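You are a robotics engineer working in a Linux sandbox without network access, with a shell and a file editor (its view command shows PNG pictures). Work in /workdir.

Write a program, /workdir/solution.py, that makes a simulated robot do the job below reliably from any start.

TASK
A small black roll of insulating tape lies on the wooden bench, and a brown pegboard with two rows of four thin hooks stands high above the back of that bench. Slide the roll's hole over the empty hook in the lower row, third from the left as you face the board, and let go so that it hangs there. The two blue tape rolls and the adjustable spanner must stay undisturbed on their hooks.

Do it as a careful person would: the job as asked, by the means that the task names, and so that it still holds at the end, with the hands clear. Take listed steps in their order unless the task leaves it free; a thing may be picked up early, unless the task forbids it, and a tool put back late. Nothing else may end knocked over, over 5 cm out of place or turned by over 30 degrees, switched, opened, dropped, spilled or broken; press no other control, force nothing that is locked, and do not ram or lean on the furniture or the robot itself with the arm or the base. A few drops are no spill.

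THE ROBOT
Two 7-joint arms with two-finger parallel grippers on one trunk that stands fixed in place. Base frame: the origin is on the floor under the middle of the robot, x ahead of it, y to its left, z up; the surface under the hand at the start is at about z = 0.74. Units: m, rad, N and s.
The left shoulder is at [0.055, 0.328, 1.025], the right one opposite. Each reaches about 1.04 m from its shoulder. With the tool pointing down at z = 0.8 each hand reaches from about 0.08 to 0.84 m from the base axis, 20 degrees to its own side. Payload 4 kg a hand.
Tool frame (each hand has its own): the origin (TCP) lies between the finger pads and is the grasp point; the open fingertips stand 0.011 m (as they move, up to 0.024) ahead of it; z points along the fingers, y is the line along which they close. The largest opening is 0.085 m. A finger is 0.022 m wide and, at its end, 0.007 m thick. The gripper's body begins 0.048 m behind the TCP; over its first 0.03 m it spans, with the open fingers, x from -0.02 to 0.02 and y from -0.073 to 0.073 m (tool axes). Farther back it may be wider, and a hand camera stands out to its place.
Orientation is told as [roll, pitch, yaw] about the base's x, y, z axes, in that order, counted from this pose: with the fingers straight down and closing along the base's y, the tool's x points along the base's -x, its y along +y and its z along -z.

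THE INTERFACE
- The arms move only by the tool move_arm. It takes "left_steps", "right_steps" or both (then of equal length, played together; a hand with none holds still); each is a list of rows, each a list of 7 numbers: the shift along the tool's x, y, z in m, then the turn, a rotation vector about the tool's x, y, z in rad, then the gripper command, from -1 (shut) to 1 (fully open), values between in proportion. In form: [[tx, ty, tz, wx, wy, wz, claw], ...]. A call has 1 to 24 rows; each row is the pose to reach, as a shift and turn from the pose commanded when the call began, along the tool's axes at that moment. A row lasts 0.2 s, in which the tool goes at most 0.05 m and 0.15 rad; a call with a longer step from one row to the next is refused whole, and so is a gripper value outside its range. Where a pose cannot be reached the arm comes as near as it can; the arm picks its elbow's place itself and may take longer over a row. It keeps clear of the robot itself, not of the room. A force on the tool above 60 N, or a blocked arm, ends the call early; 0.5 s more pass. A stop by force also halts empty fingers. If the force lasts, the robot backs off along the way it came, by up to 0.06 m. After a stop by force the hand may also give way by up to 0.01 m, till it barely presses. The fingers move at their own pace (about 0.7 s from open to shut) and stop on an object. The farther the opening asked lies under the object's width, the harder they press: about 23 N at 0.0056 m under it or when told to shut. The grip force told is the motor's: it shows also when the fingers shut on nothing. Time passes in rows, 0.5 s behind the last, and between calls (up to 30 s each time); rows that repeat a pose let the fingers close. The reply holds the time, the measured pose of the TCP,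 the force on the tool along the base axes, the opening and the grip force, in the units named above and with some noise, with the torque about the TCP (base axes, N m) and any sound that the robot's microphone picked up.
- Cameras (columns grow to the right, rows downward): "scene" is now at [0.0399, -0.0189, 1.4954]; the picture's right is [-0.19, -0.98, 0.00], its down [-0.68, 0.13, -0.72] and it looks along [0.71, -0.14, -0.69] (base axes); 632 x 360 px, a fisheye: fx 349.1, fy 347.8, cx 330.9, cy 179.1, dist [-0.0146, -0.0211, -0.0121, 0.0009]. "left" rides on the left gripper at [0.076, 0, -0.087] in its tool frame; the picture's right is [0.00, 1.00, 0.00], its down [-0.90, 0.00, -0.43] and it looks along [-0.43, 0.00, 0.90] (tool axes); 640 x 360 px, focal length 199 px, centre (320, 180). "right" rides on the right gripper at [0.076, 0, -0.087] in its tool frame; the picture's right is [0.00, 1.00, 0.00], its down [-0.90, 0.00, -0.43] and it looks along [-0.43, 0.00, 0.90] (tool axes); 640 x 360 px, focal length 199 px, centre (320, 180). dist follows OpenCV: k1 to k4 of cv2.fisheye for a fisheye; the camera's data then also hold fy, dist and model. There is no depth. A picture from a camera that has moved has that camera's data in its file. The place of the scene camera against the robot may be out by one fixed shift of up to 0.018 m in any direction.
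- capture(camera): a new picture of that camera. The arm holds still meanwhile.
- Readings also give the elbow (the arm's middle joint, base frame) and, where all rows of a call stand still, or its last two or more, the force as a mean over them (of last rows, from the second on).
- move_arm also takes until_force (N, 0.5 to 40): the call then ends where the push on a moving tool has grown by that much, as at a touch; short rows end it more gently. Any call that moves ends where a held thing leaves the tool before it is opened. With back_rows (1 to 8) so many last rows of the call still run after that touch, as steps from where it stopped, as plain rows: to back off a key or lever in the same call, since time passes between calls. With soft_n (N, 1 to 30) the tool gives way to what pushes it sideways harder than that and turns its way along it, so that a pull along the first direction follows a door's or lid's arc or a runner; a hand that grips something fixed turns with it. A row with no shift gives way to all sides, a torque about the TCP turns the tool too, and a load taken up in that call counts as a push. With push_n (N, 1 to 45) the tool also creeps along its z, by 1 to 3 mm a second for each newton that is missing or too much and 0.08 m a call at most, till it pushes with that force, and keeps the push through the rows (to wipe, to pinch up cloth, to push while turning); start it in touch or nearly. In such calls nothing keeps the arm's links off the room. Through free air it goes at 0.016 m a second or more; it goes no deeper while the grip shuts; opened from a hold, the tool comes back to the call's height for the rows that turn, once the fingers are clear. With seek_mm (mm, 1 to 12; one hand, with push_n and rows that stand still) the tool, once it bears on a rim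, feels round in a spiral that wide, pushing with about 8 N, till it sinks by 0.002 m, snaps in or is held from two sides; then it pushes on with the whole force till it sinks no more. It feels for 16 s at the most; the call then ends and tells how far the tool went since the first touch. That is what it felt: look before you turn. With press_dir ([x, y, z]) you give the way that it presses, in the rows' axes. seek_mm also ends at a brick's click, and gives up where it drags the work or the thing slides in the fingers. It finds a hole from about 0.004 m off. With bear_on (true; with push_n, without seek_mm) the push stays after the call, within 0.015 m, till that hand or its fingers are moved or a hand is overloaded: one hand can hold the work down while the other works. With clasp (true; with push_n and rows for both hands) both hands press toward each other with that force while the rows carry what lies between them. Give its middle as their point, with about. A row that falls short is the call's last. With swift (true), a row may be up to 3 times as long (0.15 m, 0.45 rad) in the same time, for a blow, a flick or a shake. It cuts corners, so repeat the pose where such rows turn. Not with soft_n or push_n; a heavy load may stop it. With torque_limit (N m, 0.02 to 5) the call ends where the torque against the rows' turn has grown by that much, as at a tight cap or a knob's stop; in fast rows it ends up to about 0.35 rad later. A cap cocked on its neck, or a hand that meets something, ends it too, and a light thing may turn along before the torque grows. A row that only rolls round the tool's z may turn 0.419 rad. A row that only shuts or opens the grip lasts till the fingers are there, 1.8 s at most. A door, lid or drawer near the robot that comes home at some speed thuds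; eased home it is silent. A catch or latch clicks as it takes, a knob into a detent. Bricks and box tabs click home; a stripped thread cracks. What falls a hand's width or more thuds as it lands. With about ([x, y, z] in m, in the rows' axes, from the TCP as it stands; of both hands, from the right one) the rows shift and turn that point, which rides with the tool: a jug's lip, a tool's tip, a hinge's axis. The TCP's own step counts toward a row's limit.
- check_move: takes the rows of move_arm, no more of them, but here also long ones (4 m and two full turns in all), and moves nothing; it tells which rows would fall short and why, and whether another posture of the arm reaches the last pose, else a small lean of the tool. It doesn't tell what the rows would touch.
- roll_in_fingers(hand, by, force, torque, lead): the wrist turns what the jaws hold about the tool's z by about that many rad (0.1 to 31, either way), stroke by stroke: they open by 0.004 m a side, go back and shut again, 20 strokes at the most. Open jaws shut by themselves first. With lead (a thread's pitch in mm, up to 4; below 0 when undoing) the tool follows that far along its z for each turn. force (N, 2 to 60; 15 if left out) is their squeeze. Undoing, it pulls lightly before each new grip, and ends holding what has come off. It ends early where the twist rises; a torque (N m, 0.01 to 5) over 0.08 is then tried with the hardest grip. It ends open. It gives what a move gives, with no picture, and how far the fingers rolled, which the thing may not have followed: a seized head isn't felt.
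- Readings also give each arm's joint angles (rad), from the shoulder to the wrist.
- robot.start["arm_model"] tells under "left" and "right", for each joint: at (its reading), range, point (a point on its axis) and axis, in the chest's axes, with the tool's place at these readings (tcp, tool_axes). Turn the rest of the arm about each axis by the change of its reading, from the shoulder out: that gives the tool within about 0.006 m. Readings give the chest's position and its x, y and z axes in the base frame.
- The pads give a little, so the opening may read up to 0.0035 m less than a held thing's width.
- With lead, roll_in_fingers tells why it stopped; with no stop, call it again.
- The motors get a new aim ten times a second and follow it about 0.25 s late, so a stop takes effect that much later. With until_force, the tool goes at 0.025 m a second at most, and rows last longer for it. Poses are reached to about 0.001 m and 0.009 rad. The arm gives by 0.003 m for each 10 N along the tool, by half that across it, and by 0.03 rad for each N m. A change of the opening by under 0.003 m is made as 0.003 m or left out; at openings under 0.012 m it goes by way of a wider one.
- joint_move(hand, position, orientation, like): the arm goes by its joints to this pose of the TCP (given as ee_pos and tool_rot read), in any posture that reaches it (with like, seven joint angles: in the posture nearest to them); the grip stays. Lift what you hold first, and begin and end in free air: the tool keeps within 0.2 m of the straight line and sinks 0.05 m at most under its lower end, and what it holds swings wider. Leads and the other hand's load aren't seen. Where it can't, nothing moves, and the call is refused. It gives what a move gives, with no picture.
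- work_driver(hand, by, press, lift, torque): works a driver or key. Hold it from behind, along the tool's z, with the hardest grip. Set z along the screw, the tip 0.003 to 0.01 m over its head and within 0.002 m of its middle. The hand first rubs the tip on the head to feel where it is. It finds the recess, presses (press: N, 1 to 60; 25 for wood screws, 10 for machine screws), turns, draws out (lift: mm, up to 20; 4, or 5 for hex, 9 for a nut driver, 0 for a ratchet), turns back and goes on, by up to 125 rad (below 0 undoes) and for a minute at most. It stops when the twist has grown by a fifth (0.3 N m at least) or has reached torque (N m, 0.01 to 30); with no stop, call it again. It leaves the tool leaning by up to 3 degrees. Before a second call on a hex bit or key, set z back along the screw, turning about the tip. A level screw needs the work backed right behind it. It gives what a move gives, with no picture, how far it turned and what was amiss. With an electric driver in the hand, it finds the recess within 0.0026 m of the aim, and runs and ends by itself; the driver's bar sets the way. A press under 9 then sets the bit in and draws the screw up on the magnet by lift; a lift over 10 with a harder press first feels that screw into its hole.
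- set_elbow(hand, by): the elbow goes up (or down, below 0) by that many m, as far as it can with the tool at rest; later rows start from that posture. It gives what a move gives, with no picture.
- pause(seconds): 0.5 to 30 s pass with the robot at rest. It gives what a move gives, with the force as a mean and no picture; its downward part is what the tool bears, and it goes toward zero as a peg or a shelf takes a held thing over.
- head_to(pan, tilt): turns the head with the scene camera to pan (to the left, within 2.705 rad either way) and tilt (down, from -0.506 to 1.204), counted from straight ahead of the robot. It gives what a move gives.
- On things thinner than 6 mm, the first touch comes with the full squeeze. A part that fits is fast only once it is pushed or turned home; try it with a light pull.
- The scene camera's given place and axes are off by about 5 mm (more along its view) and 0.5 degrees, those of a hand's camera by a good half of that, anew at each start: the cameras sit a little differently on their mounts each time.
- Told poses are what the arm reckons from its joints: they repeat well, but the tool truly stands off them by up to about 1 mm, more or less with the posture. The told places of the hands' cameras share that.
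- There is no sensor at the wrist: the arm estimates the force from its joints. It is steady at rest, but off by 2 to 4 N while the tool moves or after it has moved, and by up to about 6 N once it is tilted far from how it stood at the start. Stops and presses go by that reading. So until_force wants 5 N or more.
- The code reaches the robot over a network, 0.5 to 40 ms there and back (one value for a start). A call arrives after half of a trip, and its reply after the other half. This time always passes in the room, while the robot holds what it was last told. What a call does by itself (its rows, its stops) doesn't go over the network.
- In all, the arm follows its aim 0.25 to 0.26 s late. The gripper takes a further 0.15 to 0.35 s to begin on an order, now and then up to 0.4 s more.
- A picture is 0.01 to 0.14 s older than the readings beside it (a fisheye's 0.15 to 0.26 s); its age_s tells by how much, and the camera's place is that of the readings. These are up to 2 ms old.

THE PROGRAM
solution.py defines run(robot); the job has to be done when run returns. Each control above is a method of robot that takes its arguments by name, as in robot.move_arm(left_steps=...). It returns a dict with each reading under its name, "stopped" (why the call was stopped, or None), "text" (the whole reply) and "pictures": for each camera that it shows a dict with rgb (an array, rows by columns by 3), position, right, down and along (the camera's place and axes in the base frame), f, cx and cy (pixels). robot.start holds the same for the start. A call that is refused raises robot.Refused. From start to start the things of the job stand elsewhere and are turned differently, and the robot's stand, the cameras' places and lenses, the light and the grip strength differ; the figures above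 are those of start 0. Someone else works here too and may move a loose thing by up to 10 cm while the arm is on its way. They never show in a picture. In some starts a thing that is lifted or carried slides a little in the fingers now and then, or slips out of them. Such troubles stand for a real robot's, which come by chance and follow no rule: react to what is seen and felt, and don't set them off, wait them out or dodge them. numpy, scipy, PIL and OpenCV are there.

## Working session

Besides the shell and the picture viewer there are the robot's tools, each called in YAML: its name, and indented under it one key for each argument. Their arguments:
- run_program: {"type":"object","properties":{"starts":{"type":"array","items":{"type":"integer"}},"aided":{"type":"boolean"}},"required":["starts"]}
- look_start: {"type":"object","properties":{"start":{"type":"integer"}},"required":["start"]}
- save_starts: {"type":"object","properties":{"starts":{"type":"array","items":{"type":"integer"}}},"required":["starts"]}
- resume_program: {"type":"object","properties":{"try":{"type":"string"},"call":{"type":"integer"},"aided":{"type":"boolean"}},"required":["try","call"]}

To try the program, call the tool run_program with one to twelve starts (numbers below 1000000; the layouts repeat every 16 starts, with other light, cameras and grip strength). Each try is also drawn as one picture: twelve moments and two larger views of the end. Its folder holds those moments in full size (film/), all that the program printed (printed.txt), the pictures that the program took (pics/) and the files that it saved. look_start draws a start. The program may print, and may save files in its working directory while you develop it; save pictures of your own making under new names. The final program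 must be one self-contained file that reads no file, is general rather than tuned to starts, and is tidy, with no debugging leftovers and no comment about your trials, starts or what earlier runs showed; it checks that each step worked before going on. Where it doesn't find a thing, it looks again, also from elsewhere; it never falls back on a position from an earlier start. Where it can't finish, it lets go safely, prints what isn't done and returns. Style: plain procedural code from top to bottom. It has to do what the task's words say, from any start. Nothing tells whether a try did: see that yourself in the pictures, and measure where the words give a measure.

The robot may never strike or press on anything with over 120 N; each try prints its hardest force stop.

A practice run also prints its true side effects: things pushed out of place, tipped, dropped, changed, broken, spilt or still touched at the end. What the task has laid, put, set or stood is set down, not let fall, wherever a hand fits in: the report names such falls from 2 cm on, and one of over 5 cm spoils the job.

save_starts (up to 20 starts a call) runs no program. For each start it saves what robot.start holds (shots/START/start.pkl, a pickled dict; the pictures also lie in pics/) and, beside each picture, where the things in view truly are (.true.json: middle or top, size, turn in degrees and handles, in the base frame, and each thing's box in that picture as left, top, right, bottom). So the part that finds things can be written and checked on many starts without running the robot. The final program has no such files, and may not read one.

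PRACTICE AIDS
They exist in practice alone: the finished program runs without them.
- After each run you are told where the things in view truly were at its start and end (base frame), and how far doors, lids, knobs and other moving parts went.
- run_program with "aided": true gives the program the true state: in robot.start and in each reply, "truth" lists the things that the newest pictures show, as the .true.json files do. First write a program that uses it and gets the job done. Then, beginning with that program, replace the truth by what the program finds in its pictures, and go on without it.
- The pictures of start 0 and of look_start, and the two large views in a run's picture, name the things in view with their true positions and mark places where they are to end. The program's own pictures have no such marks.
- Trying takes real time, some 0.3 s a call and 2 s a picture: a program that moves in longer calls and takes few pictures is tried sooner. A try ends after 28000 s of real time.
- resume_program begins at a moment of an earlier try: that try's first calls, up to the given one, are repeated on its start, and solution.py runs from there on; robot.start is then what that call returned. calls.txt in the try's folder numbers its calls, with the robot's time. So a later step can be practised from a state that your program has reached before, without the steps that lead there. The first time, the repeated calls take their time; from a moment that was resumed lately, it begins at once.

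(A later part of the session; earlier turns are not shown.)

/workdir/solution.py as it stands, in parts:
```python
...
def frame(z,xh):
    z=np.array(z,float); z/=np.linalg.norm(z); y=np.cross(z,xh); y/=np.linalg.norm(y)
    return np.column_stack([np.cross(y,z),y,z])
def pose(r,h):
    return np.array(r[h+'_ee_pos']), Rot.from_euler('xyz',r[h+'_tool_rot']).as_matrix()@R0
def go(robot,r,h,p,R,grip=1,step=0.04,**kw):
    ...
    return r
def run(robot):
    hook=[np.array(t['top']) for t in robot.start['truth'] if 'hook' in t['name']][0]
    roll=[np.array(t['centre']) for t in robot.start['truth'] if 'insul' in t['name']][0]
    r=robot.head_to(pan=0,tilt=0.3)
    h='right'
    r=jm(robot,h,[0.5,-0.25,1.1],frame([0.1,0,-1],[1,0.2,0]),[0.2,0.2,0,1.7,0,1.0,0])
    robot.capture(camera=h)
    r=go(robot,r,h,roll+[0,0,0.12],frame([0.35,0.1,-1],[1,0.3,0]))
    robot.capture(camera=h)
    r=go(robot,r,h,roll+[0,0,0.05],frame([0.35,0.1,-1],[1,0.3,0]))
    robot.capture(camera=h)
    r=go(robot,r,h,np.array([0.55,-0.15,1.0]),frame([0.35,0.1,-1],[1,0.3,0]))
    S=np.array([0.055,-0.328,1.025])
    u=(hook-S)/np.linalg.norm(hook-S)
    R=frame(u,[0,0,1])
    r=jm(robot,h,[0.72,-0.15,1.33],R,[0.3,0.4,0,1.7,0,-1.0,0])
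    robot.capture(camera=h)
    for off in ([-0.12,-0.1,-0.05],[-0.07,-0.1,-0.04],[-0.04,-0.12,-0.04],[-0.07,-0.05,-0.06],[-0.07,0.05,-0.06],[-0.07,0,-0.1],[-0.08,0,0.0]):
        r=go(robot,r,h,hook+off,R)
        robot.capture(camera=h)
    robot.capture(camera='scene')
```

View /workdir/dev/a.png

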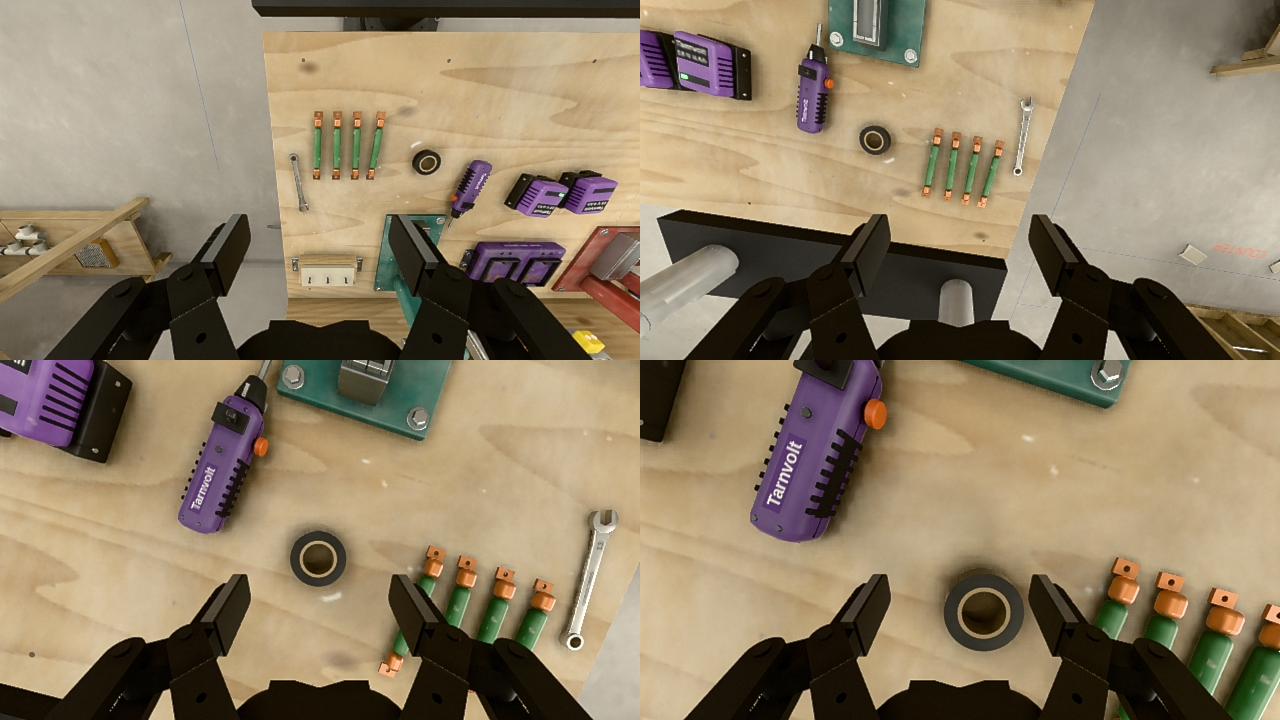

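```bash
cd /workdir; python3 - <<'EOF'
s=open('solution.py').read()
s=s[:s.index('def run')]
s+='''
def run(robot):
    hook=np.array([0.964,-0.014,1.426])
    h='right'
    r=robot.start
    S=np.array([0.055,-0.328,1.025])
    u=(hook-S)/np.linalg.norm(hook-S)
    R=frame(u,[0,0,1])
    p0,Q=pose(r,h); p1=np.array([0.72,-0.15,1.33]); w=Rot.from_matrix(Q.T@R).as_rotvec()
    for k in range(1,7):
        r=go(robot,r,h,p0+(p1-p0)*min(1,k/6),Q@Rot.from_rotvec(w*k/6).as_matrix())
    robot.capture(camera=h)
    for off in ([-0.12,-0.1,-0.05],[-0.07,-0.1,-0.04],[-0.04,-0.12,-0.04],[-0.07,-0.05,-0.06],[-0.07,0.05,-0.06],[-0.07,0,-0.1],[-0.08,0,0.0]):
        r=go(robot,r,h,hook+off,R)
        robot.capture(camera=h)
    robot.capture(camera='scene')
'''
open('solution.py','w').write(s)
EOF
```

```text
(no output)
```

resume_program:
  try: "005_start0"
  call: 8
  aided: true

```text
start 0: the program ran to its end; ended at 31 s after 22 calls; force stops 0; side effects: none; picture: runs/006_start0/film.png
truly, at the start (base frame, m): insulating tape middle [0.468, -0.071, 0.749], turned 165.0 degrees; bottom third pegboard hook top [0.964, -0.014, 1.426], turned -90.0 degrees; masking tape middle [0.974, -0.014, 1.542], turned 80.0 degrees; masking tape middle [0.974, 0.214, 1.389], turned 79.0 degrees; adjustable spanner middle [0.984, -0.27, 1.328], turned -175.0 degrees; ground jumper middle [0.434, -0.341, 0.748], turned -92.0 degrees; ground jumper middle [0.434, -0.294, 0.748], turned -89.0 degrees; battery pack middle [0.54, 0.33, 0.773], turned -84.0 degrees; ground jumper middle [0.434, -0.247, 0.748], turned -88.0 degrees; ground jumper middle [0.434, -0.2, 0.748], turned -93.0 degrees; battery pack middle [0.55, 0.215, 0.773], turned -97.0 degrees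; spanner middle [0.534, -0.39, 0.744], turned 8.0 degrees
truly, at the end (base frame, m): insulating tape middle [0.417, -0.134, 0.749], turned 170.0 degrees; bottom third pegboard hook top [0.964, -0.014, 1.426], turned -90.0 degrees; masking tape middle [0.974, -0.014, 1.542], turned 80.0 degrees; masking tape middle [0.974, 0.214, 1.389], turned 79.0 degrees; adjustable spanner middle [0.984, -0.27, 1.328], turned -175.0 degrees; insulating tape middle [0.979, -0.268, 1.561], turned 80.0 degrees; lug crimper lever middle [0.796, -0.129, 1.076], turned to -0.0 degrees (shut 0.0, open 70.0); battery pack middle [0.54, 0.33, 0.773], turned -84.0 degrees; battery pack middle [0.55, 0.215, 0.773], turned -97.0 degrees
truly, parts that move: lug crimper lever turns from 0 (shut) to 70 (open) degrees: -0 at the start, -0 to -0 on the way, -0 at the end; lug crimper ram slides from 0 (shut) to 57 (open) mm: -0 at the start, -0 to -0 on the way, -0 at the end; cordless screwdriver trigger slides from 0 (shut) to 4 (open) mm: -0 at the start, -0 to -0 on the way, -0 at the end
go [ 0.5789 -0.1492  1.054 ] [ 0.5785 -0.1491  1.0545] [-0.003 -0.001  0.003] [0.218, 0.206, -0.157, 1.796, 0.133, 0.525, -0.152] [0.1439, -0.317, 1.437] [0.3, 0.7, -1.0] None
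go [ 0.6071 -0.1493  1.1092] [ 0.6069 -0.1497  1.1089] [-0.003  0.005  0.001] [0.194, 0.134, -0.145, 1.89, 0.145, 0.237, -0.148] [0.1149, -0.3251, 1.4421] [0.4, 1.0, 0.3] None
go [ 0.6354 -0.1495  1.1644] [ 0.6355 -0.1493  1.1642] [-0.001  0.002 -0.003] [0.291, 0.11, -0.003, 1.976, 0.152, -0.103, -0.152] [0.1058, -0.322, 1.4431] [-1.2, -1.9, 1.7] None
go [ 0.6636 -0.1497  1.2196] [ 0.6642 -0.1501  1.2193] [ 0.003  0.001 -0.001] [0.272, 0.154, 0.019, 2.016, 0.154, -0.461, -0.141] [0.124, -0.3182, 1.4411] [-0.4, -1.3, 0.4] None
go [ 0.6918 -0.1498  1.2748] [ 0.6903 -0.1495  1.2755] [ 0.001 -0.     0.001] [0.258, 0.25, 0.031, 1.997, 0.136, -0.806, -0.119] [0.1621, -0.3089, 1.4329] [-2.6, -1.8, 3.2] None
go [ 0.72 -0.15  1.33] [ 0.72   -0.1498  1.3316] [-0.    -0.001 -0.001] [0.243, 0.387, 0.035, 1.883, 0.119, -1.103, -0.112] [0.2159, -0.2969, 1.414] [-2.2, -1.9, 0.3] None
go [ 0.844 -0.114  1.376] [ 0.8446 -0.114   1.3738] [ 0.    -0.001 -0.003] [0.251, 0.599, 0.031, 1.356, 0.127, -0.789, -0.147] [0.291, -0.276, 1.3719] [-1.1, -0.8, 0.7] None
go [ 0.894 -0.114  1.386] [ 0.8936 -0.114   1.3876] [ 0.001 -0.005  0.006] [0.216, 0.707, 0.016, 1.115, 0.197, -0.665, -0.218] [0.328, -0.277, 1.3451] [0.0, -2.7, 1.7] None
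go [ 0.924 -0.134  1.386] [ 0.9244 -0.1336  1.3856] [ 0.001  0.005 -0.003] [0.171, 0.773, 0.002, 0.984, 0.264, -0.6, -0.284] [0.3501, -0.2851, 1.3261] [-2.3, -1.4, 0.7] None
go [ 0.894 -0.064  1.366] [ 0.8942 -0.0646  1.3668] [-0.002 -0.004 -0.002] [0.318, 0.752, 0.049, 1.093, 0.054, -0.674, -0.089] [0.3349, -0.245, 1.3319] [-1.9, -1.3, 3.0] None
go [0.894 0.036 1.366] [0.8936 0.035  1.366 ] [-0.001  0.004  0.002] [0.487, 0.846, 0.105, 0.901, -0.194, -0.567, 0.122] [0.3421, -0.1872, 1.3028] [-1.7, -2.9, 1.4] None
go [ 0.894 -0.014  1.326] [ 0.8942 -0.0125  1.3243] [-0.002 -0.002  0.001] [0.407, 0.829, 0.072, 1.08, -0.061, -0.733, 0.007] [0.347, -0.2118, 1.309] [-1.4, -3.0, 1.4] None
go [ 0.884 -0.014  1.426] [ 0.884  -0.0144  1.4272] [ 0.001 -0.001  0.003] [0.41, 0.74, 0.077, 0.92, -0.079, -0.483, 0.03] [0.322, -0.2221, 1.3349] [-1.0, -3.1, 1.8] None
```

```bash
cd /workdir; ls runs/006_start0/pics; python3 -c "
import cv2,numpy as np,json,glob
fs=sorted(glob.glob('runs/006_start0/pics/*right.png'))[-8:]; print(fs)
ims=[cv2.imread(f) for f in fs]
cv2.imwrite('dev/a.png',np.vstack([np.hstack(ims[i:i+2]) for i in range(0,8,2)]))
"
```

```text
019_right.json
019_right.png
021_right.json
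021_right.png
023_right.json
023_right.png
025_right.json
025_right.png
027_right.json
027_right.png
030_right.json
030_right.png
032_right.json
032_right.png
034_right.json
034_right.png
035_scene.json
035_scene.png
['runs/006_start0/pics/019_right.png', 'runs/006_start0/pics/021_right.png', 'runs/006_start0/pics/023_right.png', 'runs/006_start0/pics/025_right.png', 'runs/006_start0/pics/027_right.png', 'runs/006_start0/pics/030_right.png', 'runs/006_start0/pics/032_right.png', 'runs/006_start0/pics/034_right.png']
```

View /workdir/dev/a.png

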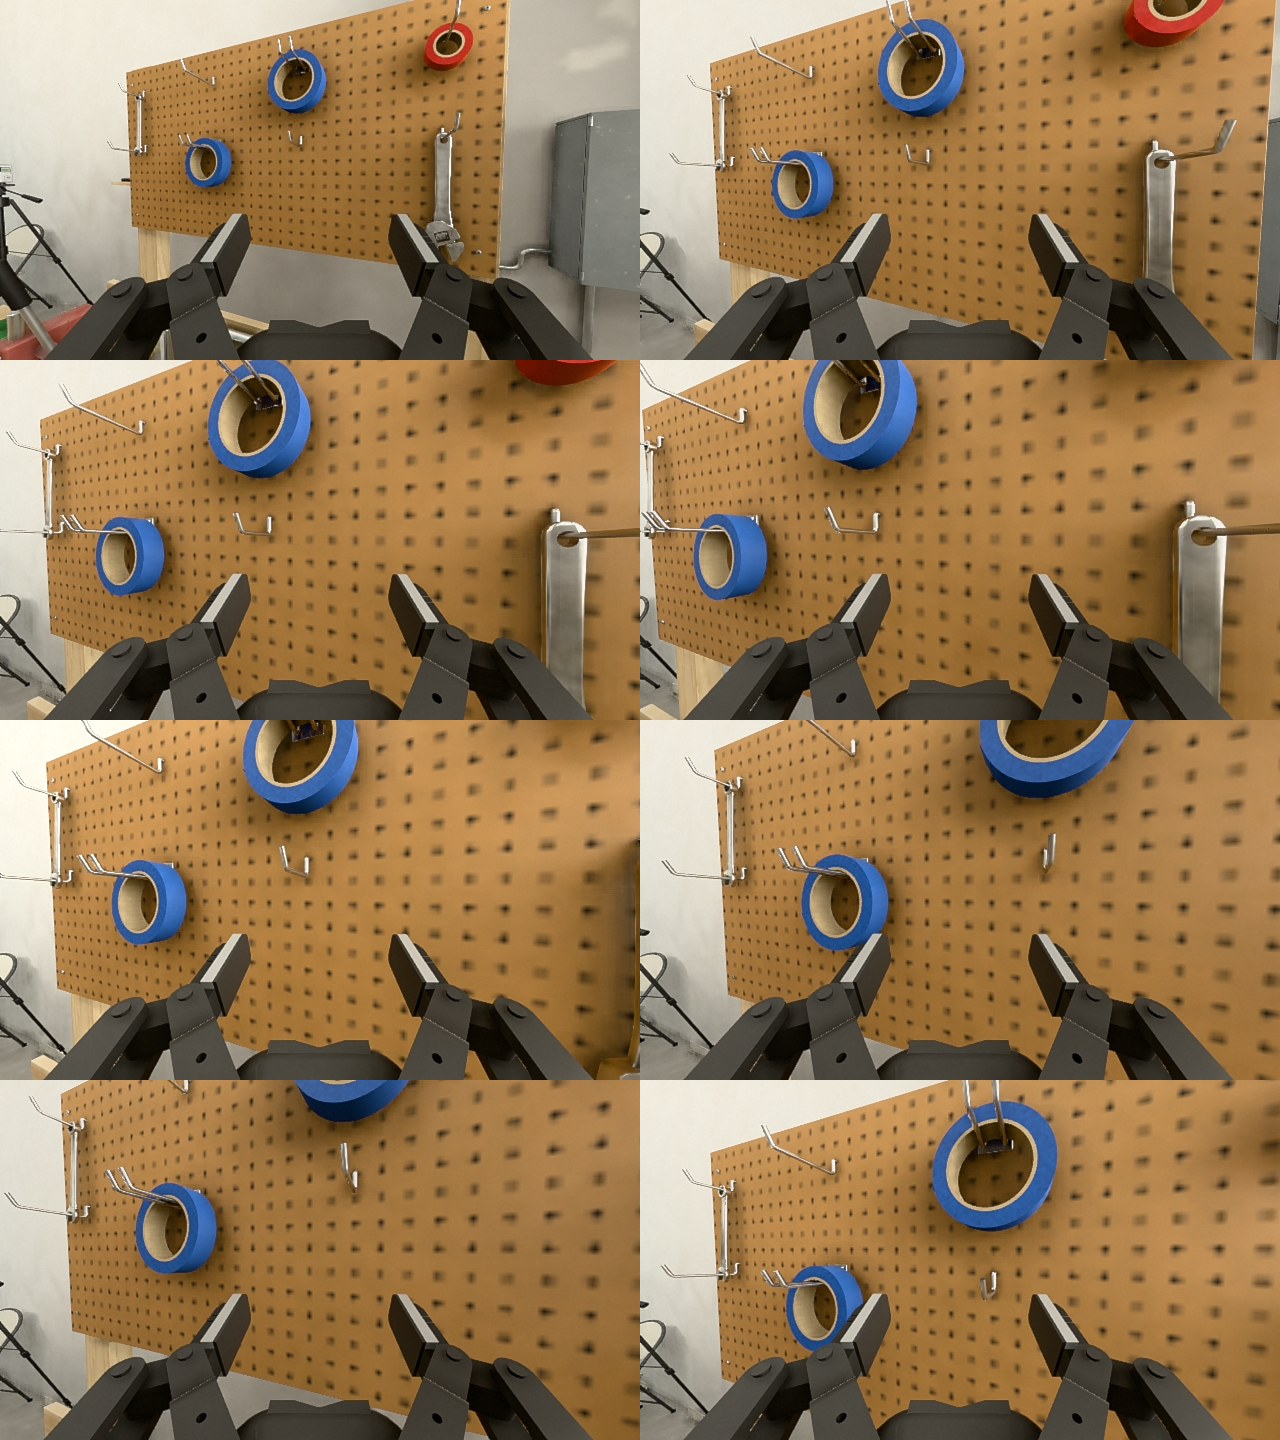

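```bash
cd /workdir; cat > dev/cam.py <<'EOF'
import cv2,numpy as np,json
def load(f):
    c=json.load(open(f.replace('.png','.json')))
    c={k:(np.array(v) if isinstance(v,list) else v) for k,v in c.items()}
    c['rgb']=cv2.imread(f)[:,:,::-1].copy(); return c
def proj(c,P):
    P=np.atleast_2d(P); d=P-c['position']
    x,y,z=d@c['right'],d@c['down'],d@c['along']
    if c.get('model')=='fisheye':
        r=np.hypot(x,y); t=np.arctan2(r,z); k=c['dist']
        s=t*(1+k[0]*t**2+k[1]*t**4+k[2]*t**6+k[3]*t**8)/np.maximum(r,1e-9)
        return np.stack([c['cx']+c['f']*x*s,c['cy']+c['fy']*y*s],-1)
    return np.stack([c['cx']+c['f']*x/z,c['cy']+c['f']*y/z],-1)
def ray(c,u,v):
    d=c['along']+c['right']*(u-c['cx'])/c['f']+c['down']*(v-c['cy'])/c['f']
    return d/np.linalg.norm(d)
EOF
python3 -c "
import sys; sys.path.insert(0,'dev')
from cam import *
import glob
fs=sorted(glob.glob('runs/006_start0/pics/*right.png'))
t=[]
for f in fs:
    c=load(f); u,v=proj(c,[0.964,-0.014,1.43])[0].astype(int)
    print(f,u-40,v-40,c['position'])
    im=cv2.resize(c['rgb'][v-40:v+40,u-40:u+40,::-1],None,fx=5,fy=5,interpolation=cv2.INTER_CUBIC)
    t.append(im)
cv2.imwrite('dev/a.png',np.vstack([np.hstack(t[:4]),np.hstack(t[4:])]))
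"
```

```text
runs/006_start0/pics/019_right.png 254 98 [ 0.6174 -0.1847  1.3692]
runs/006_start0/pics/021_right.png 236 115 [ 0.7419 -0.1487  1.4112]
runs/006_start0/pics/023_right.png 212 126 [ 0.7913 -0.1498  1.4247]
runs/006_start0/pics/025_right.png 171 122 [ 0.8218 -0.1687  1.4236]
runs/006_start0/pics/027_right.png 253 103 [ 0.7916 -0.0997  1.4041]
runs/006_start0/pics/030_right.png 368 96 [ 7.9140e-01 -3.0000e-04  1.4044e+00]
runs/006_start0/pics/032_right.png 309 51 [ 0.7915 -0.0478  1.3622]
runs/006_start0/pics/034_right.png 307 167 [ 0.7816 -0.0501  1.4648]
```

View /workdir/dev/a.png

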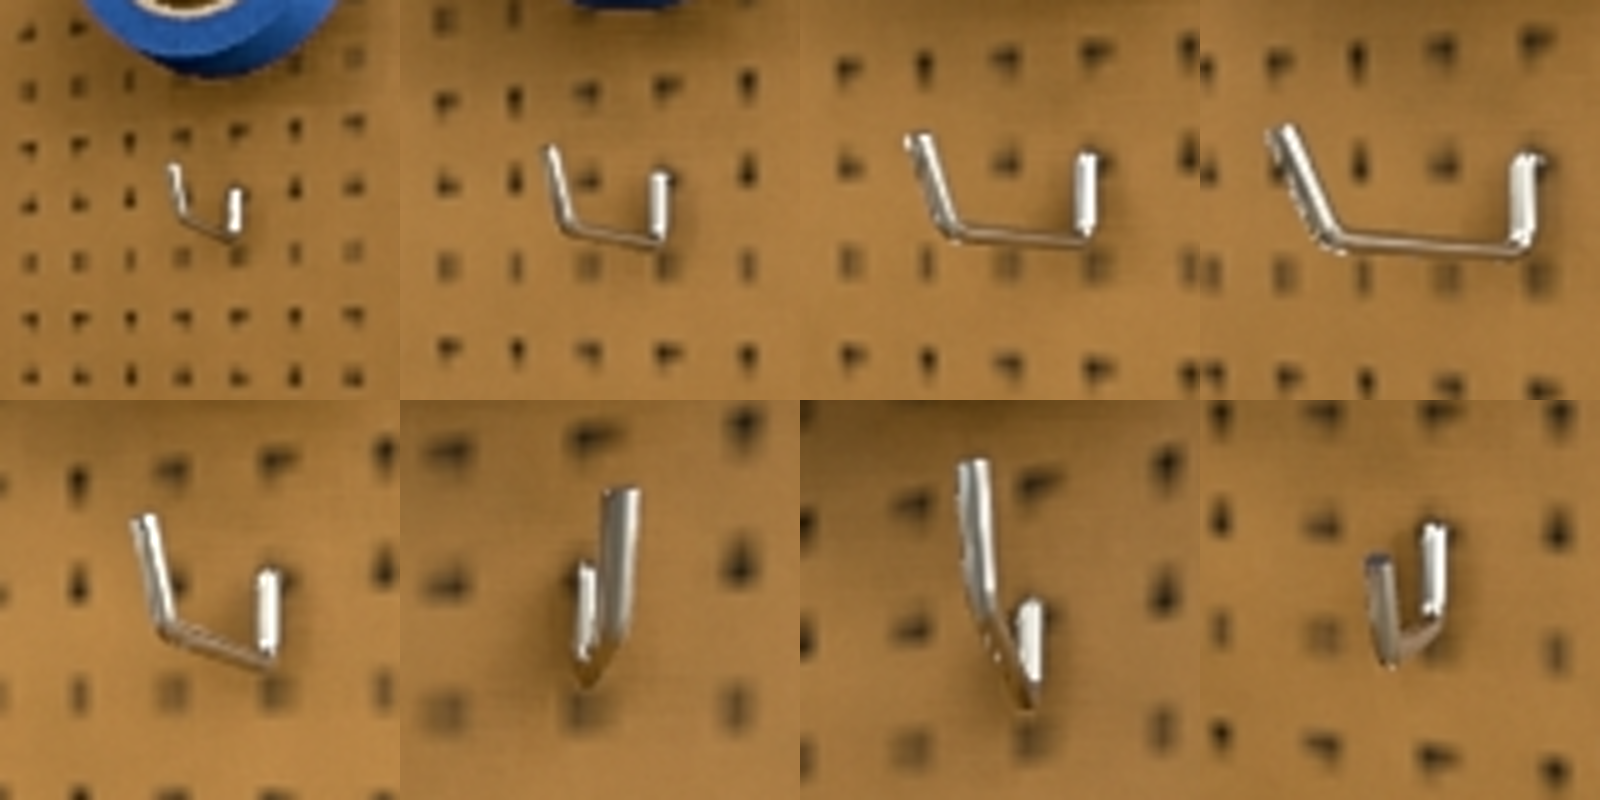

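```bash
cd /workdir; python3 -c "
import sys; sys.path.insert(0,'dev')
from cam import *
import glob
from scipy.optimize import least_squares
fs=sorted(glob.glob('runs/006_start0/pics/*right.png'))
cs=[load(f) for f in fs]
org=[proj(c,[0.964,-0.014,1.43])[0].astype(int)-40 for c in cs]
pts={'tip':[(173,164),(548,146),(918,134),(1280,127),(143,516),(622,489),(974,460),(1377,557)],
'bend':[(184,217),(570,228),(954,233),(1336,241),(167,628),(617,640),(986,610),(1390,660)],
'root':[(234,238),(659,243),(1086,240),(1521,248),(267,663),(587,678),(1028,702),(1434,620)],
'stub':[(236,189),(660,172),(1088,154),(1526,155),(268,570),(588,563),(1032,600),(1435,523)],
'hole':[(181,135),(588,92),(1006,58),(1441,49),(173,470),None,None,None]}
for k,v in pts.items():
    ob=[(c,o+np.array(p)%400/5) for c,o,p in zip(cs,org,v) if p]
    r=least_squares(lambda P:np.concatenate([proj(c,P)[0]-u for c,u in ob]),[0.96,0,1.42])
    print(k,r.x.round(4),np.abs(r.fun).max().round(2))
"
```

```text
tip [ 0.9404 -0.0142  1.4417] 0.71
bend [ 0.9489 -0.0146  1.4231] 0.79
root [ 0.9939 -0.0141  1.4211] 0.52
stub [ 0.9956 -0.014   1.4417] 0.65
hole [0.9982 0.0111 1.4658] 0.48
```

```bash
cd /workdir; cat > solution.py <<'EOF'
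import numpy as np, pickle
from scipy.spatial.transform import Rotation as Rot
R0=np.diag([-1.,1,-1])
TILT=np.radians(25)
def unit(v): return np.array(v,float)/np.linalg.norm(v)
def frame(z,xh):
    z=unit(z); y=unit(np.cross(z,xh))
    return np.column_stack([np.cross(y,z),y,z])
def pose(r,h):
    return np.array(r[h+'_ee_pos']), Rot.from_euler('xyz',r[h+'_tool_rot']).as_matrix()@R0
def show(tag,r,h,p,R):
    print(tag,r['time_s'],np.round(p,3),((pose(r,h)[0]-p)*1000).round(1),Rot.from_matrix(pose(r,h)[1]@R.T).as_rotvec().round(3),np.round(r[h+'_joint angles'],2),r[h+'_wrist_force'],r[h+'_opening'],r[h+'_grasp_force'],r['stopped'], [l for l in r['text'].split('\n') if not l.startswith(('left','right','chest','head','time'))])
def go(robot,r,h,p,R,grip=1,step=0.04,tag='go',**kw):
    while True:
        p0,Q=pose(r,h)
        d=Q.T@(p-p0); w=Rot.from_matrix(Q.T@R).as_rotvec()
        n=max(1,int(np.ceil(max(np.linalg.norm(d)/step,np.linalg.norm(w)/0.14))))
        rows=[[*(d*i/n),*(w*i/n),grip] for i in range(1,min(n,24)+1)]
        r=robot.move_arm(**{h+'_steps':rows},**kw)
        if n<=24 or r['stopped']: break
    show(tag,r,h,p,R)
    return r
def jm(robot,h,p,R,like):
    r=robot.joint_move(hand=h,position=list(map(float,p)),orientation=list(map(float,Rot.from_matrix(R@R0).as_euler('xyz'))),like=like)
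    show('jm',r,h,p,R)
    return r
def lean(psi,t=TILT):
    f=np.array([np.cos(psi),np.sin(psi),0])
    return frame(np.sin(t)*f-[0,0,np.cos(t)],f+[0,0,0.5])
LOG=[]
def snap(robot,r,cam,tag):
    c=robot.capture(camera=cam)
    LOG.append(dict(tag=tag,cam=cam,pic=c['pictures'][cam],truth=c['truth'],r={k:v for k,v in r.items() if k not in('pictures','text','truth')}))
    pickle.dump(LOG,open('log.pkl','wb'))
    t=[np.array(t['centre']) for t in c['truth'] if 'insul' in t['name'] and t['centre'][2]<1.5]
    if t and cam!='scene':
        p,Q=pose(r,cam); print('   ',tag,'roll',t[0],'in hand',(Q.T@(t[0]-p)*1000).round(1),[(t['tilt'],t['yaw']) for t in c['truth'] if 'insul' in t['name'] and t['centre'][2]<1.5])
    return t[0] if t else None
def run(robot):
    hook=[np.array(t['top']) for t in robot.start['truth'] if 'hook' in t['name']][0]
    r=robot.head_to(pan=0,tilt=0.15); snap(robot,r,'scene','board')
    r=robot.head_to(pan=-0.1,tilt=0.9); snap(robot,r,'scene','bench')
    h='left' if hook[1]>0 else 'right'; s=1 if h=='left' else -1
    S=np.array([0.06,0.33*s,1.025]); u=unit(hook-S); az=np.arctan2(u[1],u[0]); f=np.array([np.cos(az),np.sin(az),0])
    low=S+0.45*f+[0,0,0.04]; Rl=lean(az)
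    high=S+0.66*f+[0,0,0.30]; Rh=frame(u,[0,0,1])
    r=jm(robot,h,low,Rl,[0.3,0.2,0,1.8,0,0.7,0])
    snap(robot,r,h,'low')
    r=go(robot,r,h,high,Rh,tag='high')
    Rt=Rot.align_vectors([[1,0,0],u],[[-np.sin(TILT),0,np.cos(TILT)],[0,0,1]],weights=[np.inf,1])[0].as_matrix()
    cam=Rt@[0.076,0,-0.087]; side=Rt[:,1]; down=Rt@[-0.9,0,-0.43]
    for d,a,b in ((0.3,0,0.04),(0.24,0.11,0.03),(0.19,0.08,0.03),(0.19,0,0.08),(0.19,-0.08,0.03),(0.24,-0.11,0.03)):
        r=go(robot,r,h,hook+[-d,0,0]+a*side+b*down-cam,Rt,tag='survey'); snap(robot,r,h,'survey')
    r=go(robot,r,h,high,Rh,tag='high')
    r=go(robot,r,h,low,Rl,tag='low')
    for attempt in range(3):
        roll=snap(robot,r,h,'low')
        for dz in (0.15,0.06):
            psi=np.arctan2(*(roll-S)[1::-1]); R=lean(psi)
            r=go(robot,r,h,roll+R@[0.0035,0,-0.0146]+[0,0,dz]-R[:,2]*dz*0.3,R,tag='over'); roll=snap(robot,r,h,'over')
        p=roll+R@[0.0035,0,-0.0146]; p[2]=0.7645
        r=go(robot,r,h,p+[0,0,0.035],R,tag='pre')
        r=go(robot,r,h,p,R,step=0.004,until_force=8,tag='down'); snap(robot,r,h,'down')
        r=robot.move_arm(**{h+'_steps':[[0,0,0,0,0,0,-1]]}); show('shut',r,h,p,R); snap(robot,r,h,'shut')
        r=go(robot,r,h,p+[0,0,0.08],R,-1,0.02,tag='lift'); snap(robot,r,h,'held')
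        if r[h+'_opening']<0.05: r=go(robot,r,h,low,Rl); continue
        r=go(robot,r,h,low,Rl,-1,tag='low'); snap(robot,r,h,'held')
        if r[h+'_opening']<0.05: r=go(robot,r,h,low,Rl); continue
        r=go(robot,r,h,high,Rh,-1,tag='high'); snap(robot,r,h,'held')
        if r[h+'_opening']<0.05: r=go(robot,r,h,low,Rl); continue
        r=go(robot,r,h,hook+[-0.09,0,0],Rt,-1,tag='front'); c=snap(robot,r,h,'held')
        if r[h+'_opening']<0.05: r=go(robot,r,h,high,Rh); r=go(robot,r,h,low,Rl); continue
        off=c-pose(r,h)[0]
        r=go(robot,r,h,hook+[-0.045,0,0.0055]-off,Rt,-1,0.01,tag='front'); snap(robot,r,h,'held')
        r=go(robot,r,h,hook+[-0.04,0,0.0055]-off,Rt,-1,0.01,tag='front'); snap(robot,r,h,'held')
        r=go(robot,r,h,hook+[-0.018,0,0.0055]-off,Rt,-1,0.002,until_force=7,tag='in'); snap(robot,r,h,'in')
        r=go(robot,r,h,hook+[0.005,0,0.0]-off,Rt,-1,0.002,until_force=7,tag='in'); snap(robot,r,h,'in')
        r=go(robot,r,h,hook+[0.005,0,-0.022]-off,Rt,-1,0.001,until_force=6,tag='lower'); snap(robot,r,h,'lowered')
        r=robot.move_arm(**{h+'_steps':[[0,0,0,0,0,0,1]]}); show('open',r,h,p,R); snap(robot,r,h,'open')
        r=go(robot,r,h,pose(r,h)[0]-0.08*Rt[:,2],Rt,1,0.01,tag='back'); snap(robot,r,h,'hung')
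        r=go(robot,r,h,high,Rh,tag='high');snap(robot,r,h,'hung')
        r=robot.head_to(pan=0,tilt=0.15); snap(robot,r,'scene','hung')
        break
EOF
```

```text
(no output)
```

run_program:
  starts: [1,2]
  aided: true

```text
start 1: the program ran to its end; ended at 63 s after 57 calls; force stops 0; side effects: none; picture: runs/007_start1/film.png
truly, at the start (base frame, m): insulating tape middle [0.461, -0.09, 0.749], turned -142.0 degrees; bottom third pegboard hook top [0.964, -0.014, 1.426], turned -90.0 degrees; masking tape middle [0.974, -0.014, 1.542], turned 80.0 degrees; masking tape middle [0.974, 0.214, 1.389], turned 79.0 degrees; adjustable spanner middle [0.984, -0.27, 1.328], turned -175.0 degrees; ground jumper middle [0.384, -0.341, 0.748], turned -92.0 degrees; ground jumper middle [0.384, -0.294, 0.748], turned -89.0 degrees; ground jumper middle [0.384, -0.247, 0.748], turned -88.0 degrees; battery pack middle [0.54, 0.33, 0.773], turned -84.0 degrees; ground jumper middle [0.384, -0.2, 0.748], turned -93.0 degrees; spanner middle [0.484, -0.39, 0.744], turned 8.0 degrees; battery pack middle [0.55, 0.215, 0.773], turned -97.0 degrees
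truly, at the end (base frame, m): insulating tape middle [0.969, -0.014, 1.409], turned -94.0 degrees; bottom third pegboard hook top [0.964, -0.014, 1.426], turned -90.0 degrees; masking tape middle [0.974, -0.014, 1.542], turned 80.0 degrees; masking tape middle [0.974, 0.214, 1.389], turned 79.0 degrees; adjustable spanner middle [0.984, -0.27, 1.328], turned -175.0 degrees; lug crimper lever middle [0.796, -0.129, 1.076], turned to -0.0 degrees (shut 0.0, open 70.0); lug crimper ram middle [0.8, -0.06, 0.97], slid to -0.0 (shut 0.0, open 0.057); battery pack middle [0.54, 0.33, 0.773], turned -84.0 degrees; insulating tape middle [0.979, -0.268, 1.561], turned 80.0 degrees; battery pack middle [0.55, 0.215, 0.773], turned -97.0 degrees
truly, parts that move: lug crimper lever turns from 0 (shut) to 70 (open) degrees: -0 at the start, -0 to -0 on the way, -0 at the end; lug crimper ram slides from 0 (shut) to 57 (open) mm: -0 at the start, -0 to -0 on the way, -0 at the end; cordless screwdriver trigger slides from 0 (shut) to 4 (open) mm: -0 at the start, -0 to -0 on the way, -0 at the end; cordless screwdriver direction switch turns from 0 (shut) to 50 (open) degrees: -0 at the start, -0 to -0 on the way, -0 at the end
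 [-2.9, 3.3, -0.1] 0.0612 35.3 None []
    held roll [ 0.699 -0.108  1.328] in hand [-3.   1.1 15.5] [(87, -90.0)]
front 44.0 [ 0.874 -0.014  1.426] [0.2 0.5 0.3] [ 0.001 -0.001  0.002] [ 0.7   0.74  0.67  0.97 -0.11 -0.38  0.37] [-1.1, 1.5, 1.6] 0.0612 35.4 None []
    held roll [ 0.89  -0.012  1.43 ] in hand [-3.2  1.1 15.9] [(90, -90.0)]
front 45.2 [ 0.903 -0.016  1.428] [-0.3 -1.1 -0.8] [ 0.002 -0.002  0.001] [ 0.62  0.81  0.64  0.82 -0.09 -0.31  0.34] [-1.8, 2.8, 2.1] 0.0612 35.4 None []
    held roll [ 0.918 -0.015  1.431] in hand [-2.7  1.2 15.4] [(90, -90.0)]
front 46.0 [ 0.908 -0.016  1.428] [ 0.1  0.2 -0.7] [ 0.001 -0.001  0.002] [ 0.61  0.83  0.64  0.78 -0.1  -0.3   0.34] [-2.1, 3.7, 1.9] 0.0612 35.5 None []
    held roll [ 0.924 -0.014  1.431] in hand [-3.2  1.4 15.9] [(90, -90.0)]
in 48.7 [ 0.93  -0.016  1.428] [0.1 0.1 0.9] [0.002 0.002 0.   ] [ 0.55  0.89  0.62  0.62 -0.1  -0.21  0.32] [-2.9, 1.8, 1.0] 0.0612 35.1 None []
    in roll [ 0.946 -0.014  1.432] in hand [-3.5  1.  15.7] [(90, -91.0)]
in 51.7 [ 0.953 -0.016  1.422] [-0.4  0.3  0. ] [-0.008  0.003 -0.002] [ 0.48  0.98  0.61  0.44 -0.11 -0.13  0.3 ] [-1.5, 1.4, 0.6] 0.0612 35.2 None []
    in roll [ 0.968 -0.014  1.426] in hand [-3.1  1.4 15.3] [(90, -91.0)]
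lower 56.6 [ 0.953 -0.016  1.4  ] [-0.7 -0.1  5.8] [-0.     0.003 -0.001] [ 0.51  0.97  0.65  0.52 -0.14 -0.19  0.31] [-0.9, 2.5, 3.8] 0.0612 35.3 stopped in row 22 (right hand): the force on the tool changed by as much as was asked; the commanded pose now lies on the row's line, as far along as the tool got ["stopped in row 22 (right hand): the force on the tool changed by as much as was asked; the commanded pose now lies on the row's line, as far along as the tool got"]
    lowered roll [ 0.968 -0.014  1.41 ] in hand [-2.8  1.2 15.8] [(90, -91.0)]
open 57.8 [ 0.458 -0.092  0.764] [495.3  76.3 641.3] [-0.102 -1.565  0.099] [ 0.51  0.98  0.65  0.52 -0.15 -0.19  0.31] [-1.4, 2.0, 3.0] 0.0853 0.1 None []
    open roll [ 0.969 -0.014  1.409] in hand [-3.5  1.  15.3] [(87, -94.0)]
back 60.1 [ 0.881 -0.036  1.379] [-1.   0.   0.1] [ 0.005 -0.003  0.001] [ 0.67  0.76  0.65  1.1  -0.09 -0.53  0.36] [-2.0, 1.4, 0.7] 0.0853 0.0 None []
    hung roll [ 0.969 -0.014  1.409] in hand [-4.3  0.8 96.1] [(87, -94.0)]
high 61.9 [ 0.683 -0.112  1.325] [-0.5 -0.1  1.4] [-0.     0.001 -0.001] [ 0.62  0.36  0.36  1.98  0.01 -1.14 -0.14] [-0.6, 2.9, 3.6] 0.0853 0.0 None []
    hung roll [ 0.969 -0.014  1.409] in hand [-40.6   1.5 311.3] [(87, -94.0)]

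start 2: the program ran to its end; ended at 81 s after 70 calls; force stops 0; side effects: none; picture: runs/007_start2/film.png
truly, at the start (base frame, m): insulating tape middle [0.501, 0.011, 0.749], turned 25.0 degrees; bottom third pegboard hook top [0.964, 0.036, 1.426], turned -90.0 degrees; masking tape middle [0.974, 0.036, 1.542], turned 80.0 degrees; masking tape middle [0.974, 0.264, 1.389], turned 79.0 degrees; adjustable spanner middle [0.984, -0.22, 1.328], turned -175.0 degrees; battery pack middle [0.54, 0.38, 0.773], turned -84.0 degrees; battery pack middle [0.55, 0.265, 0.773], turned -97.0 degrees; ground jumper middle [0.504, -0.291, 0.748], turned -92.0 degrees; ground jumper middle [0.504, -0.244, 0.748], turned -89.0 degrees; ground jumper middle [0.504, -0.197, 0.748], turned -88.0 degrees; ground jumper middle [0.504, -0.15, 0.748], turned -93.0 degrees
truly, at the end (base frame, m): insulating tape middle [0.967, 0.035, 1.409], turned 87.0 degrees; bottom third pegboard hook top [0.964, 0.036, 1.426], turned -90.0 degrees; masking tape middle [0.974, 0.036, 1.542], turned 80.0 degrees; masking tape middle [0.974, 0.264, 1.389], turned 79.0 degrees; adjustable spanner middle [0.984, -0.22, 1.328], turned -175.0 degrees; lug crimper lever middle [0.796, -0.079, 1.076], turned to -0.0 degrees (shut 0.0, open 70.0); lug crimper ram middle [0.8, -0.01, 0.97], slid to -0.0 (shut 0.0, open 0.057); ground jumper middle [0.504, -0.291, 0.748], turned -92.0 degrees; ground jumper middle [0.504, -0.244, 0.748], turned -89.0 degrees; ground jumper middle [0.504, -0.197, 0.748], turned -88.0 degrees; ground jumper middle [0.504, -0.15, 0.748], turned -93.0 degrees
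truly, parts that move: cordless screwdriver trigger slides from 0 (shut) to 4 (open) mm: -0 at the start, -0 to -0 on the way, -0 at the end; lug crimper ram slides from 0 (shut) to 57 (open) mm: -0 at the start, -0 to -0 on the way, -0 at the end; lug crimper lever turns from 0 (shut) to 70 (open) degrees: -0 at the start, -0 to -0 on the way, -0 at the end; cordless screwdriver direction switch turns from 0 (shut) to 50 (open) degrees: -0 at the start, -0 to -0 on the way, -0 at the end
.83 ] in hand [-3.1 -0.1 15. ] [(0, 24.0)]
low 53.9 [0.488 0.191 1.065] [-0.3 -0.2 -0.9] [0.003 0.005 0.003] [ 0.21  0.06 -0.11  1.84  0.01  0.82 -0.01] [1.3, -0.2, -0.5] 0.0616 21.9 None []
    held roll [0.491 0.19  1.049] in hand [-3.2 -0.4 15.1] [(1, 49.0)]
high 57.5 [0.688 0.126 1.325] [-0.5  2.5  0.7] [-0.005  0.001  0.004] [ 0.35  0.35  0.06  1.97 -0.   -1.15 -0.03] [0.7, 2.0, 2.8] 0.0612 21.1 None []
    held roll [0.702 0.124 1.328] in hand [-3.9 -0.4 15.2] [(88, 71.0)]
front 59.9 [0.874 0.036 1.426] [ 0.4 -0.2 -1.4] [ 0.004 -0.002  0.002] [ 0.53  0.68  0.33  1.01 -0.18 -0.44  0.66] [1.0, 0.8, 1.6] 0.0604 19.2 None []
    held roll [0.89  0.034 1.428] in hand [-3.2 -0.5 15.7] [(89, 89.0)]
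front 61.8 [0.903 0.038 1.428] [-1.3 -1.3  2. ] [-0.006 -0.001 -0.004] [ 0.48  0.76  0.3   0.85 -0.16 -0.36  0.62] [2.1, 0.7, 2.6] 0.0604 19.2 None []
    held roll [0.918 0.035 1.433] in hand [-3.8 -0.5 15.8] [(89, 89.0)]
front 62.6 [0.908 0.038 1.428] [ 0.2  0.1 -0.1] [ 0.004 -0.002  0.002] [ 0.48  0.78  0.32  0.82 -0.17 -0.35  0.63] [1.0, -0.1, 2.0] 0.0604 19.6 None []
    held roll [0.924 0.036 1.431] in hand [-3.3 -0.2 15.5] [(89, 89.0)]
in 65.3 [0.93  0.038 1.428] [ 0.6  0.5 -0.5] [ 0.004 -0.002  0.003] [ 0.44  0.85  0.32  0.68 -0.17 -0.28  0.62] [1.4, 1.0, 1.8] 0.0604 18.6 None []
    in roll [0.946 0.036 1.431] in hand [-2.6 -0.1 15.3] [(89, 89.0)]
in 68.5 [0.953 0.038 1.423] [-0.3 -0.5 -0.5] [-0.005  0.008 -0.003] [ 0.41  0.93  0.3   0.52 -0.18 -0.2   0.6 ] [2.1, 0.5, 2.5] 0.0604 18.8 None []
    in roll [0.968 0.035 1.425] in hand [-2.9  0.  15.1] [(89, 88.0)]
lower 73.4 [0.953 0.038 1.401] [-1.5 -0.1  5.5] [ 0.001 -0.007 -0.006] [ 0.41  0.92  0.29  0.6  -0.14 -0.28  0.59] [3.7, 0.8, 7.6] 0.0604 19.3 None []
    lowered roll [0.967 0.036 1.409] in hand [-3.5 -0.4 15.1] [(90, 89.0)]
open 75.0 [0.409 0.005 0.764] [543.1  32.6 641.5] [-0.097 -1.575  0.087] [ 0.41  0.92  0.29  0.6  -0.14 -0.28  0.59] [2.1, 0.4, 3.7] 0.0852 0.1 None []
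    open roll [0.967 0.035 1.409] in hand [-2.9  0.3 15.3] [(87, 87.0)]
back 78.1 [0.879 0.058 1.379] [ 1.6  0.6 -5.4] [ 0.002 -0.    -0.   ] [ 0.48  0.7   0.28  1.14 -0.1  -0.59  0.6 ] [0.6, 0.9, 1.4] 0.0852 0.0 None []
    hung roll [0.967 0.035 1.409] in hand [ 2.2 -2.5 95.9] [(87, 87.0)]
high 79.8 [0.688 0.126 1.325] [-1.1 -1.2  1.4] [-0.     0.007  0.005] [ 0.34  0.34  0.02  1.97 -0.01 -1.14  0.  ] [3.0, 0.6, 1.6] 0.0852 0.0 None []
    hung roll [0.967 0.035 1.409] in hand [-3.640e+01  1.000e-01  3.037e+02] [(87, 87.0)]
```

View /workdir/runs/007_start1/film.png

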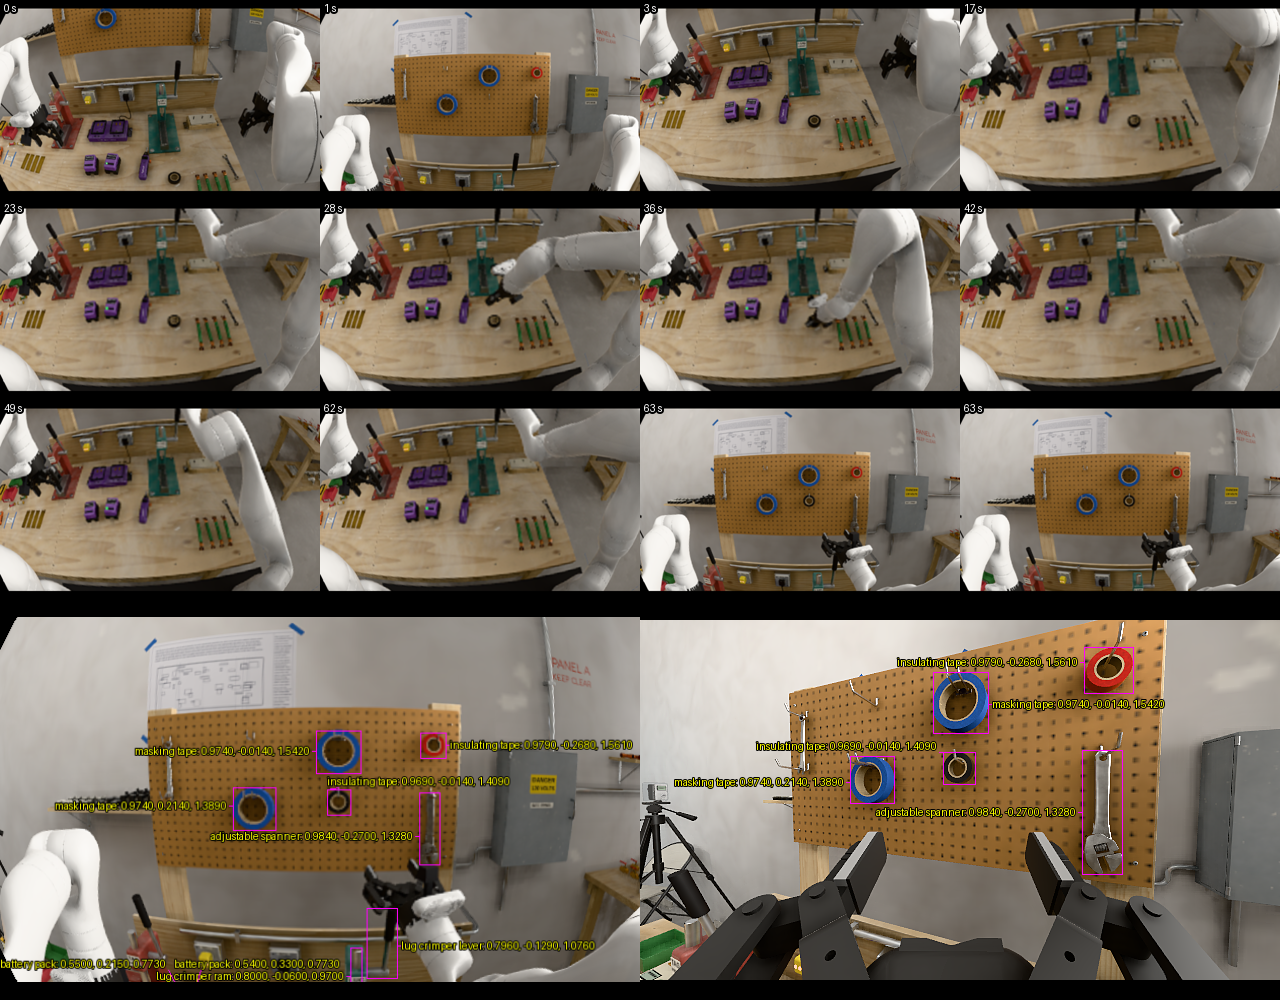

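```bash
cd /workdir; head -32 runs/007_start2/printed.txt | cut -c1-190 | tail -22; python3 -c "
import pickle,cv2,numpy as np
L=pickle.load(open('runs/007_start1/log.pkl','rb'))
print([(i,l['tag']) for i,l in enumerate(L)])
ims=[L[i]['pic']['rgb'][60:340,160:480,::-1] for i in (12,13,14,16,17,19,20,21,22,23,24,25)]
cv2.imwrite('dev/a.png',np.vstack([np.hstack(ims[i:i+4]) for i in range(0,12,4)]))
"
```

```text
    survey roll [0.501 0.011 0.749] in hand [-218.   420.3 -524.9] [(0, 25.0)]
survey 23.4 [0.885 0.137 1.423] [ 0.2 -0.6  0. ] [ 0.    -0.001 -0.002] [ 0.4   0.64  0.38  1.11  0.18 -0.53  0.25] [1.2, 0.4, 3.1] 0.0852 0.1 None []
    survey roll [0.501 0.011 0.749] in hand [-262.5  500.6 -546.2] [(0, 25.0)]
survey 24.3 [0.835 0.161 1.441] [-0.2 -0.6  0.3] [-0.     0.    -0.002] [ 0.4   0.49  0.37  1.3   0.23 -0.58  0.26] [1.3, 0.3, 3.3] 0.0852 0.0 None []
    survey roll [0.501 0.011 0.749] in hand [-284.8  530.5 -500.4] [(0, 25.0)]
high 25.8 [0.688 0.126 1.325] [ 0.1  0.4 -0.4] [0.005 0.002 0.003] [ 0.46  0.35  0.2   1.98  0.01 -1.15 -0.08] [1.1, 0.1, 2.3] 0.0852 0.0 None []
low 28.7 [0.488 0.191 1.065] [ 0.7 -0.3 -0.2] [-0.003 -0.001 -0.003] [ 0.37  0.05  0.07  1.84 -0.02  0.81  0.02] [2.0, 1.2, 0.1] 0.0852 0.0 None []
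    low roll [0.501 0.011 0.749] in hand [-72.7 165.8 315.2] [(0, 25.0)]
over 31.0 [0.483 0.024 0.954] [0.8 1.2 0.3] [ 0.002 -0.001  0.003] [ 0.53  0.34 -0.12  1.87  0.1   0.5  -0.09] [3.1, 0.3, -0.6] 0.0852 0.1 None []
    over roll [0.501 0.011 0.749] in hand [-66.9   1.9 195.8] [(0, 25.0)]
over 33.1 [0.492 0.017 0.84 ] [ 0.4 -0.4 -1. ] [ 0.003  0.001 -0.005] [ 0.59  0.57 -0.05  1.97  0.15  0.17 -0.14] [1.8, 0.9, 0.6] 0.0852 0.0 None []
    over roll [0.501 0.011 0.749] in hand [-28.7   0.   85.9] [(0, 25.0)]
pre 34.0 [0.499 0.013 0.8  ] [ 0.3 -0.8  0. ] [ 0.002 -0.001  0.004] [ 0.62  0.67 -0.01  1.97  0.15  0.07 -0.15] [1.5, -0.6, 0.1] 0.0852 0.1 None []
down 36.3 [0.499 0.013 0.764] [ 0.  -0.1 -0.1] [-0.006  0.002 -0.003] [ 0.61  0.75 -0.01  1.99  0.16 -0.03 -0.14] [1.4, -0.6, 0.3] 0.0852 0.1 None []
    down roll [0.411 0.003 0.749] in hand [-65.6  59.3 -13.3] [(0, 24.0)]
shut 38.0 [0.499 0.013 0.764] [0.7 0.7 1.6] [-0.006 -0.003 -0.002] [ 0.62  0.74 -0.    1.99  0.16 -0.04 -0.14] [1.5, 1.0, 2.1] 0.0 16.6 None []
    shut roll [0.411 0.003 0.749] in hand [-66.4  60.3 -12.3] [(0, 24.0)]
lift 39.5 [0.499 0.013 0.844] [-0.9 -0.6 -1.4] [ 0.003  0.004 -0.002] [ 0.58  0.57 -0.06  1.94  0.15  0.2  -0.14] [1.8, 0.2, 1.1] 0.0 16.8 None []
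    held roll [0.411 0.003 0.749] in hand [-98.1  58.4  58.5] [(0, 24.0)]
go 41.6 [0.488 0.191 1.065] [-1.5  0.8 -0.2] [-0.004  0.002  0.005] [ 0.27  0.05 -0.04  1.85 -0.    0.81 -0.  ] [1.7, 1.3, -0.2] 0.0852 0.0 None []
    low roll [0.411 0.003 0.749] in hand [-146.7  201.2  281. ] [(0, 24.0)]
over 43.5 [0.395 0.018 0.954] [ 0.5  0.2 -1.2] [-0.001 -0.007 -0.001] [ 0.56  0.22 -0.22  2.06  0.14  0.43 -0.13] [1.3, -0.6, 0.7] 0.0852 0.1 None []
[(0, 'board'), (1, 'bench'), (2, 'low'), (3, 'survey'), (4, 'survey'), (5, 'survey'), (6, 'survey'), (7, 'survey'), (8, 'survey'), (9, 'low'), (10, 'over'), (11, 'over'), (12, 'down'), (13, 'shut'), (14, 'held'), (15, 'held'), (16, 'held'), (17, 'held'), (18, 'held'), (19, 'held'), (20, 'in'), (21, 'in'), (22, 'lowered'), (23, 'open'), (24, 'hung'), (25, 'hung'), (26, 'hung')]
```

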